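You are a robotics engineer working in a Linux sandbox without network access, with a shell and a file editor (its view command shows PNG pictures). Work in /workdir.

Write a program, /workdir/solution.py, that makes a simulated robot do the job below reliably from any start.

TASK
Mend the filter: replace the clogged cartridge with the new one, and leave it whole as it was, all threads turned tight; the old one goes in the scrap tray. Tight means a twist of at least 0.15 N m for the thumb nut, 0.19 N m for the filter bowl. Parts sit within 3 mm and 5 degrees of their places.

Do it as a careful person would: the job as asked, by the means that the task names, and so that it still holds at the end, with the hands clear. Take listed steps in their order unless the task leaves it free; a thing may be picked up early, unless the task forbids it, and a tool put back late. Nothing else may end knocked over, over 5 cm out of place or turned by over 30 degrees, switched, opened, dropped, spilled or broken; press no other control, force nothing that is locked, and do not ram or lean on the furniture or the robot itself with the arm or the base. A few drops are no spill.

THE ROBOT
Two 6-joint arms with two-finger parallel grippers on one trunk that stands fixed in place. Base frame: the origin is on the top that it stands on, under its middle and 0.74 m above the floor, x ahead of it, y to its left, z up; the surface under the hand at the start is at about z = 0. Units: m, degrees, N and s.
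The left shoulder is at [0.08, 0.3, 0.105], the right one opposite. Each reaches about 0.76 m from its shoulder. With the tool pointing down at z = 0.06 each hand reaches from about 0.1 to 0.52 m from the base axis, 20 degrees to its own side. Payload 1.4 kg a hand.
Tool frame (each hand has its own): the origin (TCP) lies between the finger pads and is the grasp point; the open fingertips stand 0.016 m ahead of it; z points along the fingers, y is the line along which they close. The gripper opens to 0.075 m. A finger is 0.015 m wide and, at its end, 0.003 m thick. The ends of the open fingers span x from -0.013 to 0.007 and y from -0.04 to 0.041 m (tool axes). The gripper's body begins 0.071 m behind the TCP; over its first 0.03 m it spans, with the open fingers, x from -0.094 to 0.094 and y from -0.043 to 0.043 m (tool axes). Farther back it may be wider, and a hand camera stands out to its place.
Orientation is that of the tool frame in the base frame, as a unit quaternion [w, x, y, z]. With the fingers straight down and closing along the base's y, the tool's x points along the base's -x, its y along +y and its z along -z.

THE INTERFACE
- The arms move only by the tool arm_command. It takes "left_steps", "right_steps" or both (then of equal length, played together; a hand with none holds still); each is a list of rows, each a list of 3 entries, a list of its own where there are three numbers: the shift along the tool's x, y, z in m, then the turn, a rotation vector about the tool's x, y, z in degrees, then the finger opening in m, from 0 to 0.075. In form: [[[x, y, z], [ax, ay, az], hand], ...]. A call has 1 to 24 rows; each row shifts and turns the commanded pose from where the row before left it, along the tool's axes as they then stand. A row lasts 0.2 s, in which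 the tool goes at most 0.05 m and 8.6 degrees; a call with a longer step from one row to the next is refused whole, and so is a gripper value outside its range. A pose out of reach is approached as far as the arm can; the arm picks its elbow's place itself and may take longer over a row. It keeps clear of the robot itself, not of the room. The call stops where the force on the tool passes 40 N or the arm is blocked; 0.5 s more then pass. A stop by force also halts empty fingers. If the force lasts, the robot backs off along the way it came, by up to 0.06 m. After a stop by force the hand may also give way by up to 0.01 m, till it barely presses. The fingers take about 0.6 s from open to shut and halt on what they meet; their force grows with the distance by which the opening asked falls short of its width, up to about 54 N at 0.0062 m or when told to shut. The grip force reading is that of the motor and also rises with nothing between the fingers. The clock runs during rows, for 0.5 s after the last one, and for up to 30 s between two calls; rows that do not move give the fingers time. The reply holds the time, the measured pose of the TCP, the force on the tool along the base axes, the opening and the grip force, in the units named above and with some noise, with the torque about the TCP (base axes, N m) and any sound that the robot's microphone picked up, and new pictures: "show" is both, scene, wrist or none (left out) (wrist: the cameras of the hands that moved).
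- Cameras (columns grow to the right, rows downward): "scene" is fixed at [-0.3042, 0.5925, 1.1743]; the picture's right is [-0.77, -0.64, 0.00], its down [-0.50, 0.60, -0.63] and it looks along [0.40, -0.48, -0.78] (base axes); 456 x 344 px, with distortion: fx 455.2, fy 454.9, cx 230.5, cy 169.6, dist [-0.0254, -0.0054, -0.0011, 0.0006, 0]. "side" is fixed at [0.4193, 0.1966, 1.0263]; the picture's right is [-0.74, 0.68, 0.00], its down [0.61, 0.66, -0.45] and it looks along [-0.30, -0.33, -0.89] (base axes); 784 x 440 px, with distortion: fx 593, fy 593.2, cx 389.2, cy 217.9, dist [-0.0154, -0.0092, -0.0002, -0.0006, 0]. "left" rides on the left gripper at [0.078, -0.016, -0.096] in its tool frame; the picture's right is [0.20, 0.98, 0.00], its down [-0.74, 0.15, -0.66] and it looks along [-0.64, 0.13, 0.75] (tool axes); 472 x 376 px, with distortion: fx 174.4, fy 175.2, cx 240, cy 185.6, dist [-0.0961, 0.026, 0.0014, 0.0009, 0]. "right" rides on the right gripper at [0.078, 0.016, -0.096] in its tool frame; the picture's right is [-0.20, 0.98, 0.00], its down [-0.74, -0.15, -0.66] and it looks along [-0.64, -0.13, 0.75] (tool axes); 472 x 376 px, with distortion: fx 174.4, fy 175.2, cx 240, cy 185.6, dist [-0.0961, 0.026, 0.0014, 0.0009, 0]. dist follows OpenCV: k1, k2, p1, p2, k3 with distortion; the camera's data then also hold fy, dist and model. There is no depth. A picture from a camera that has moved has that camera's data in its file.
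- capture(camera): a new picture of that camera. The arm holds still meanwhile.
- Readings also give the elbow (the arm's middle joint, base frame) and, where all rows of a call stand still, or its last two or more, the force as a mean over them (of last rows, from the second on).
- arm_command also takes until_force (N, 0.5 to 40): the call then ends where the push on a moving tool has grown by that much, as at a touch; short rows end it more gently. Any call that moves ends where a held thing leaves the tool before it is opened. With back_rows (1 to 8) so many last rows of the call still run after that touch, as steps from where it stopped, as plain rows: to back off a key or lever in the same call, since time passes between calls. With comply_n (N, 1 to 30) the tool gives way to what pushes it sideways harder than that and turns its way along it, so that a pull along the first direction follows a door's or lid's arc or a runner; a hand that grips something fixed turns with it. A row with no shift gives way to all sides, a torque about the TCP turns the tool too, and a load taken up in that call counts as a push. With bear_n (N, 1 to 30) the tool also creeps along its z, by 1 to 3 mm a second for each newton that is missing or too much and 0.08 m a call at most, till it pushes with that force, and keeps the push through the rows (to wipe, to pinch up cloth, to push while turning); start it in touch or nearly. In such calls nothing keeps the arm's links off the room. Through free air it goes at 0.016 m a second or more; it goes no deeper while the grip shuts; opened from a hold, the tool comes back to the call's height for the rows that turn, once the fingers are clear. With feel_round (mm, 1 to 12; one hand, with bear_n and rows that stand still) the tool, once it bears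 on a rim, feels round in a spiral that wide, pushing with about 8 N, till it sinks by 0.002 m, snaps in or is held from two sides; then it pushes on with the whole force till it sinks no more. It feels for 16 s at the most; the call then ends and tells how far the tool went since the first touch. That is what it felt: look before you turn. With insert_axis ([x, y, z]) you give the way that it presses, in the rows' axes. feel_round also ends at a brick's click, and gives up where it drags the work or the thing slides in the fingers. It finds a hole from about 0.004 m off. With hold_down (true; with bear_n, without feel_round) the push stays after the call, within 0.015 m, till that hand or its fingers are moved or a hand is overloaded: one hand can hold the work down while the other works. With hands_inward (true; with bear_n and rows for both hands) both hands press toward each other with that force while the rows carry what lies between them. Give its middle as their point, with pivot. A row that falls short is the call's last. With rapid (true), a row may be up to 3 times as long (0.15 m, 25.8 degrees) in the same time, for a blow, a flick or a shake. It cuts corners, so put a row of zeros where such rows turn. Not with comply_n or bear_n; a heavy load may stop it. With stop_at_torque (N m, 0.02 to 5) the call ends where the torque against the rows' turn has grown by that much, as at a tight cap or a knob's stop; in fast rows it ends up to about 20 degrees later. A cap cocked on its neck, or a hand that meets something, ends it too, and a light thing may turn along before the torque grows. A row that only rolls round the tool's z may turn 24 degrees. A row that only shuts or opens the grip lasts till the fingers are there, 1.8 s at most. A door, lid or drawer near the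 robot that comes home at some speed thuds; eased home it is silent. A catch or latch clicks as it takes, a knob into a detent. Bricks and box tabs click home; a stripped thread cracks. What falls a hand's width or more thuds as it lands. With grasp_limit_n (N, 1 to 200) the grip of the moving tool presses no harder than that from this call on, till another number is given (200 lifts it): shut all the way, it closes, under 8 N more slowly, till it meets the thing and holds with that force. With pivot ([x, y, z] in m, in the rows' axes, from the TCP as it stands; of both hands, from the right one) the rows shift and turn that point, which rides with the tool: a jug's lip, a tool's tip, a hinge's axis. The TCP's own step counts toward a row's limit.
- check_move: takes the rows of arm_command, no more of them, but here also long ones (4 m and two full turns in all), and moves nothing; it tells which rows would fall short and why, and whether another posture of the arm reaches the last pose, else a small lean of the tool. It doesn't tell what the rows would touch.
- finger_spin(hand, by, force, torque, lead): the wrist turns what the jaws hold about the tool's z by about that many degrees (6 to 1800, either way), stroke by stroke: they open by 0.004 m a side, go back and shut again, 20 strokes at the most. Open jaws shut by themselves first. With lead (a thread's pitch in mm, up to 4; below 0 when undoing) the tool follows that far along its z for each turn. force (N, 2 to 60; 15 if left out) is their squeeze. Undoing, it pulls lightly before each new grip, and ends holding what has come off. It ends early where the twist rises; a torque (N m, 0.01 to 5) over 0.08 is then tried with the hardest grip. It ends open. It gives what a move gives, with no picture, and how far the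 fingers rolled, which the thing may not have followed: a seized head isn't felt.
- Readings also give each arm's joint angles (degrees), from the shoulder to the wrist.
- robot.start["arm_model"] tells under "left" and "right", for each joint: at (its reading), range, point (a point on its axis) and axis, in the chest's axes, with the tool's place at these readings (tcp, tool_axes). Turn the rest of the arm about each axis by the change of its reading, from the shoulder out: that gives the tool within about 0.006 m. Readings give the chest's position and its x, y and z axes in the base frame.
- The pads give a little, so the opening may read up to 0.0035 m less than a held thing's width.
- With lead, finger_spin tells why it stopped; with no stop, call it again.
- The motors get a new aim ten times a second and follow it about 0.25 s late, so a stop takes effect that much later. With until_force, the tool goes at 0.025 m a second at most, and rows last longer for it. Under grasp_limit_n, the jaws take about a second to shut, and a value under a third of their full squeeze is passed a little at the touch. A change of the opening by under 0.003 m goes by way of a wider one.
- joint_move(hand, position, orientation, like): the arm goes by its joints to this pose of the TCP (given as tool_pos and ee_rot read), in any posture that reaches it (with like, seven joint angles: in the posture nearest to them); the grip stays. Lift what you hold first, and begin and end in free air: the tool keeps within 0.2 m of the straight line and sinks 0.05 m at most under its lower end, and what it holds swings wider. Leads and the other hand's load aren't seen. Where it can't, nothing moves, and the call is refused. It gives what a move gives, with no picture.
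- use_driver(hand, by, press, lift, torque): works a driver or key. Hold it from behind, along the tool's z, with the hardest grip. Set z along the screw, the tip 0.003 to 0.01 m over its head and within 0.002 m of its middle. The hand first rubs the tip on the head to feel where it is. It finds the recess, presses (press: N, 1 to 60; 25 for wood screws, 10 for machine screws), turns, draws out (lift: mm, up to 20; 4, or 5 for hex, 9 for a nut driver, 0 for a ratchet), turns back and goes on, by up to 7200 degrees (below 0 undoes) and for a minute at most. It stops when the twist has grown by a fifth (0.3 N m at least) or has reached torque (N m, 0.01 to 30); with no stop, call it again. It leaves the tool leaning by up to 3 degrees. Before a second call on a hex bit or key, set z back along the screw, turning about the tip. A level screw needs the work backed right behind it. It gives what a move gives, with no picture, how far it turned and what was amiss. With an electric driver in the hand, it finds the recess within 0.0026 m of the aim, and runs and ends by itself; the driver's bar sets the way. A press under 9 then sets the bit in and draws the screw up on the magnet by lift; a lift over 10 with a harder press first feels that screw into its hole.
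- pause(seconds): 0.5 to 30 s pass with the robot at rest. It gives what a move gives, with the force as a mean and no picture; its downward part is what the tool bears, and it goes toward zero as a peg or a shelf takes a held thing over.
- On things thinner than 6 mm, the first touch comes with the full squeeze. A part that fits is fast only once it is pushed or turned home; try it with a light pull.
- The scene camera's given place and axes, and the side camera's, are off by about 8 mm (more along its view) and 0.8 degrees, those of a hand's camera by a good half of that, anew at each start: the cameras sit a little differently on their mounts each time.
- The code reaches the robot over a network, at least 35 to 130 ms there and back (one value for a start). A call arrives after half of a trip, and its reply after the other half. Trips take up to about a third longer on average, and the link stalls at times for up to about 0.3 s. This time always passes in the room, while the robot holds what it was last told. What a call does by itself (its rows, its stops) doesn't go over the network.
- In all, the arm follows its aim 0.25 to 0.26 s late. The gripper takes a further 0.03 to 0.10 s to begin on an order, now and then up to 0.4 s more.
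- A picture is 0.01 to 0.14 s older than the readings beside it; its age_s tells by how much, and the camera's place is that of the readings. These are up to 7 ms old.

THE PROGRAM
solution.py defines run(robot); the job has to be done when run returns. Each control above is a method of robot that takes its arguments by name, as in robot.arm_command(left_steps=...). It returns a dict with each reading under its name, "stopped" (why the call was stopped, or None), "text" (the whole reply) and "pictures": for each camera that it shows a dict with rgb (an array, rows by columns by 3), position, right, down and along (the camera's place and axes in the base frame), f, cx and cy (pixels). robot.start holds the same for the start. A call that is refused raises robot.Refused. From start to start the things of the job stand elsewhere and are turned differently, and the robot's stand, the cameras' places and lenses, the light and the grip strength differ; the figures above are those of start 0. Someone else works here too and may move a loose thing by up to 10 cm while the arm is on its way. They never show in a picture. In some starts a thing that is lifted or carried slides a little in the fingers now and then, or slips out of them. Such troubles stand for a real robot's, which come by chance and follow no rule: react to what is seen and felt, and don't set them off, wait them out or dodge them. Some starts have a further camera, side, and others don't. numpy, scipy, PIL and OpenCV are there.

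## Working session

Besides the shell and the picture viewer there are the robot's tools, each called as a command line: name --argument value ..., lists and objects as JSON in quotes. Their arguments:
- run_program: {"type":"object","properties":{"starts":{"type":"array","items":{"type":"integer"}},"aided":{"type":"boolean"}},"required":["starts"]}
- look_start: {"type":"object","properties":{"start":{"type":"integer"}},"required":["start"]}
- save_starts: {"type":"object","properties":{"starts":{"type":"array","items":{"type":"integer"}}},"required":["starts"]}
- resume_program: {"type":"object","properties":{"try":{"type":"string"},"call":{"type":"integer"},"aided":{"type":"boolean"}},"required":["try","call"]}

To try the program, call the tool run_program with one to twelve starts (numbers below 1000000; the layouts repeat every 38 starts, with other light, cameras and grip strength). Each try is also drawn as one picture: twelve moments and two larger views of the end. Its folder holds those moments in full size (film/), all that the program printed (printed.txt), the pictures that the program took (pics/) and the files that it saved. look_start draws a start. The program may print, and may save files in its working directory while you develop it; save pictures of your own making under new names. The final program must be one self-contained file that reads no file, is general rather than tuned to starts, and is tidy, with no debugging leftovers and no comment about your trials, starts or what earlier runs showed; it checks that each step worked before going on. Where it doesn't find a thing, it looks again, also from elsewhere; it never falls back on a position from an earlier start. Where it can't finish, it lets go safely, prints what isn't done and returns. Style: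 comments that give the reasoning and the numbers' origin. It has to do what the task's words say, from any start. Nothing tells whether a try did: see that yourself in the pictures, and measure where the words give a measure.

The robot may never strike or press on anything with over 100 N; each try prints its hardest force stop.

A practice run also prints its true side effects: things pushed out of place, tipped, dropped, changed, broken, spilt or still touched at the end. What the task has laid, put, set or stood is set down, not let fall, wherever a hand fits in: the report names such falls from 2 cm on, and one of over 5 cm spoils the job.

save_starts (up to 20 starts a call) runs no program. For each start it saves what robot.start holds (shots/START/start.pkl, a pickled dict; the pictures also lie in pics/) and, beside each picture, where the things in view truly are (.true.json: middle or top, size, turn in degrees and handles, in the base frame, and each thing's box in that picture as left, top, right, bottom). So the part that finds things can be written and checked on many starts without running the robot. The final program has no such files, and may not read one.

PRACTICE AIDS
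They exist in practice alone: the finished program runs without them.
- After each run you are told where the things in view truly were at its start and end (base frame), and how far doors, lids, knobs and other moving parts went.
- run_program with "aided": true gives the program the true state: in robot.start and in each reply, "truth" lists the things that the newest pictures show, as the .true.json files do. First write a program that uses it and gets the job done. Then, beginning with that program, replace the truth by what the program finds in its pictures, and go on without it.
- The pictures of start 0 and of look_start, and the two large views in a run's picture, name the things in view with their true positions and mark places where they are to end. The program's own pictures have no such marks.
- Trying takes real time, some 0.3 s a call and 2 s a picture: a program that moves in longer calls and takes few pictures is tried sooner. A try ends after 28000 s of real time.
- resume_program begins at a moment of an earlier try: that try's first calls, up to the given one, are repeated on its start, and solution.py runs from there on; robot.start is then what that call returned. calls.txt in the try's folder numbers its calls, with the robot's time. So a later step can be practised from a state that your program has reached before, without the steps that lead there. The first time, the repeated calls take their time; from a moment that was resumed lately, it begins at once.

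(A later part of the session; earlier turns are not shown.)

resume_program --try "048_start5006" --call 471

```text
start 5006: the program ran to its end; ended at 723 s after 24 calls; force stops 0; side effects: vf nut is still touched; picture: runs/053_start5006/film.png
truly, at the start (base frame, m): cartridge middle [0.121, -0.134, 0.022], turned -98.0 degrees; thumb nut middle [0.27, 0.0, 0.103], turned -90.0 degrees; filter bowl middle [0.27, 0.0, 0.084], turned -90.0 degrees; clogged cartridge middle [0.27, 0.0, 0.074], turned -90.0 degrees; scrap top [0.307, 0.185, 0.004], turned -94.0 degrees; scrap tray middle [0.307, 0.185, 0.018], turned -94.0 degrees; leaflet middle [0.568, -0.078, 0.133], turned -105.0 degrees; dust mask middle [0.65, 0.5, 0.032], turned -70.0 degrees
truly, at the end (base frame, m): cartridge middle [0.27, 0.001, 0.074], turned 10.0 degrees; thumb nut middle [0.27, 0.0, 0.103], turned -169.0 degrees; filter bowl middle [0.122, 0.084, 0.042], turned -94.0 degrees; clogged cartridge middle [0.31, 0.182, 0.026], turned -67.0 degrees; scrap top [0.307, 0.185, 0.004], turned -94.0 degrees; scrap tray middle [0.307, 0.185, 0.018], turned -94.0 degrees; leaflet middle [0.568, -0.078, 0.133], turned -105.0 degrees
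left 0.41@50.7
open 0.05@48.4
back -0.10@66.1
free -0.01@65.5 0.04@64.5 0.01@63.8 -0.01@62.6 0.06@61.7 0.06@60.8 0.05@59.9 -0.00@58.8
on 0.09@58.7 0.13@58.5 0.16@58.4 0.20@58.3 0.25@58.0 0.29@57.7 0.33@57.5 0.34@56.6 0.29@56.0 0.34@55.5 0.36@55.1 0.35@54.3
```

```bash
cd /workdir && cp sol.py solution.py && cmp solution.py bak/sol_046.py && echo restored
```

```text
restored
```

run_program --starts '[5012,5013]'

```text
start 5012: the program ran to its end; ended at 971 s after 610 calls; force stops 0; side effects: none; picture: runs/054_start5012/film.png
truly, at the start (base frame, m): cartridge middle [0.149, -0.124, 0.022], turned -156.0 degrees; thumb nut middle [0.27, 0.0, 0.103], turned -90.0 degrees; filter bowl middle [0.27, 0.0, 0.084], turned -90.0 degrees; clogged cartridge middle [0.27, 0.0, 0.074], turned -90.0 degrees; scrap top [0.243, 0.208, 0.004], turned -70.0 degrees; scrap tray middle [0.243, 0.208, 0.018], turned -70.0 degrees; leaflet middle [0.597, -0.116, 0.133], turned -78.0 degrees; dust mask middle [0.65, 0.5, 0.032], turned -70.0 degrees
truly, at the end (base frame, m): cartridge middle [0.271, 0.0, 0.074], turned 165.0 degrees; thumb nut middle [0.27, 0.0, 0.103], turned -72.0 degrees; filter bowl middle [0.27, 0.0, 0.084], turned 25.0 degrees; clogged cartridge middle [0.243, 0.206, 0.026], turned -33.0 degrees; scrap top [0.243, 0.208, 0.004], turned -70.0 degrees; scrap tray middle [0.243, 0.208, 0.018], turned -70.0 degrees
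The filter is mended.

start 5013: the program ran to its end; ended at 823 s after 597 calls; force stops 0; side effects: none; picture: runs/054_start5013/film.png
truly, at the start (base frame, m): cartridge middle [0.355, 0.047, 0.022], turned -70.0 degrees; thumb nut middle [0.22, 0.05, 0.103], turned -90.0 degrees; filter bowl middle [0.22, 0.05, 0.084], turned -90.0 degrees; clogged cartridge middle [0.22, 0.05, 0.074], turned -90.0 degrees; scrap top [0.314, 0.224, 0.004], turned -104.0 degrees; scrap tray middle [0.314, 0.224, 0.018], turned -104.0 degrees; leaflet middle [0.564, 0.09, 0.133], turned -102.0 degrees; dust mask middle [0.6, 0.55, 0.032], turned -70.0 degrees
truly, at the end (base frame, m): cartridge middle [0.22, 0.05, 0.074], turned -56.0 degrees; thumb nut middle [0.22, 0.05, 0.103], turned -72.0 degrees; filter bowl middle [0.22, 0.05, 0.084], turned 30.0 degrees; clogged cartridge middle [0.31, 0.211, 0.026], turned -52.0 degrees; scrap top [0.314, 0.224, 0.004], turned -104.0 degrees; scrap tray middle [0.314, 0.224, 0.018], turned -104.0 degrees; leaflet middle [0.564, 0.09, 0.133], turned -102.0 degrees
The filter is mended.
```

```bash
cd /workdir && cmp solution.py bak/sol_046.py && echo same && grep -nE "open\(['\"]|pickle|truth|np\.load|imread|imwrite" solution.py; cat runs/046_*/printed.txt runs/047_*/printed.txt runs/048_*/printed.txt | sort | uniq -c
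```

```text
same
      1 Another go: the filter bowl does not go on.
      1 Another go: the filter bowl slid in the fingers.
      1 Another go: the fingers missed the thumb nut.
      1 Another go: the new cartridge does not go on.
     36 The filter is mended.
```

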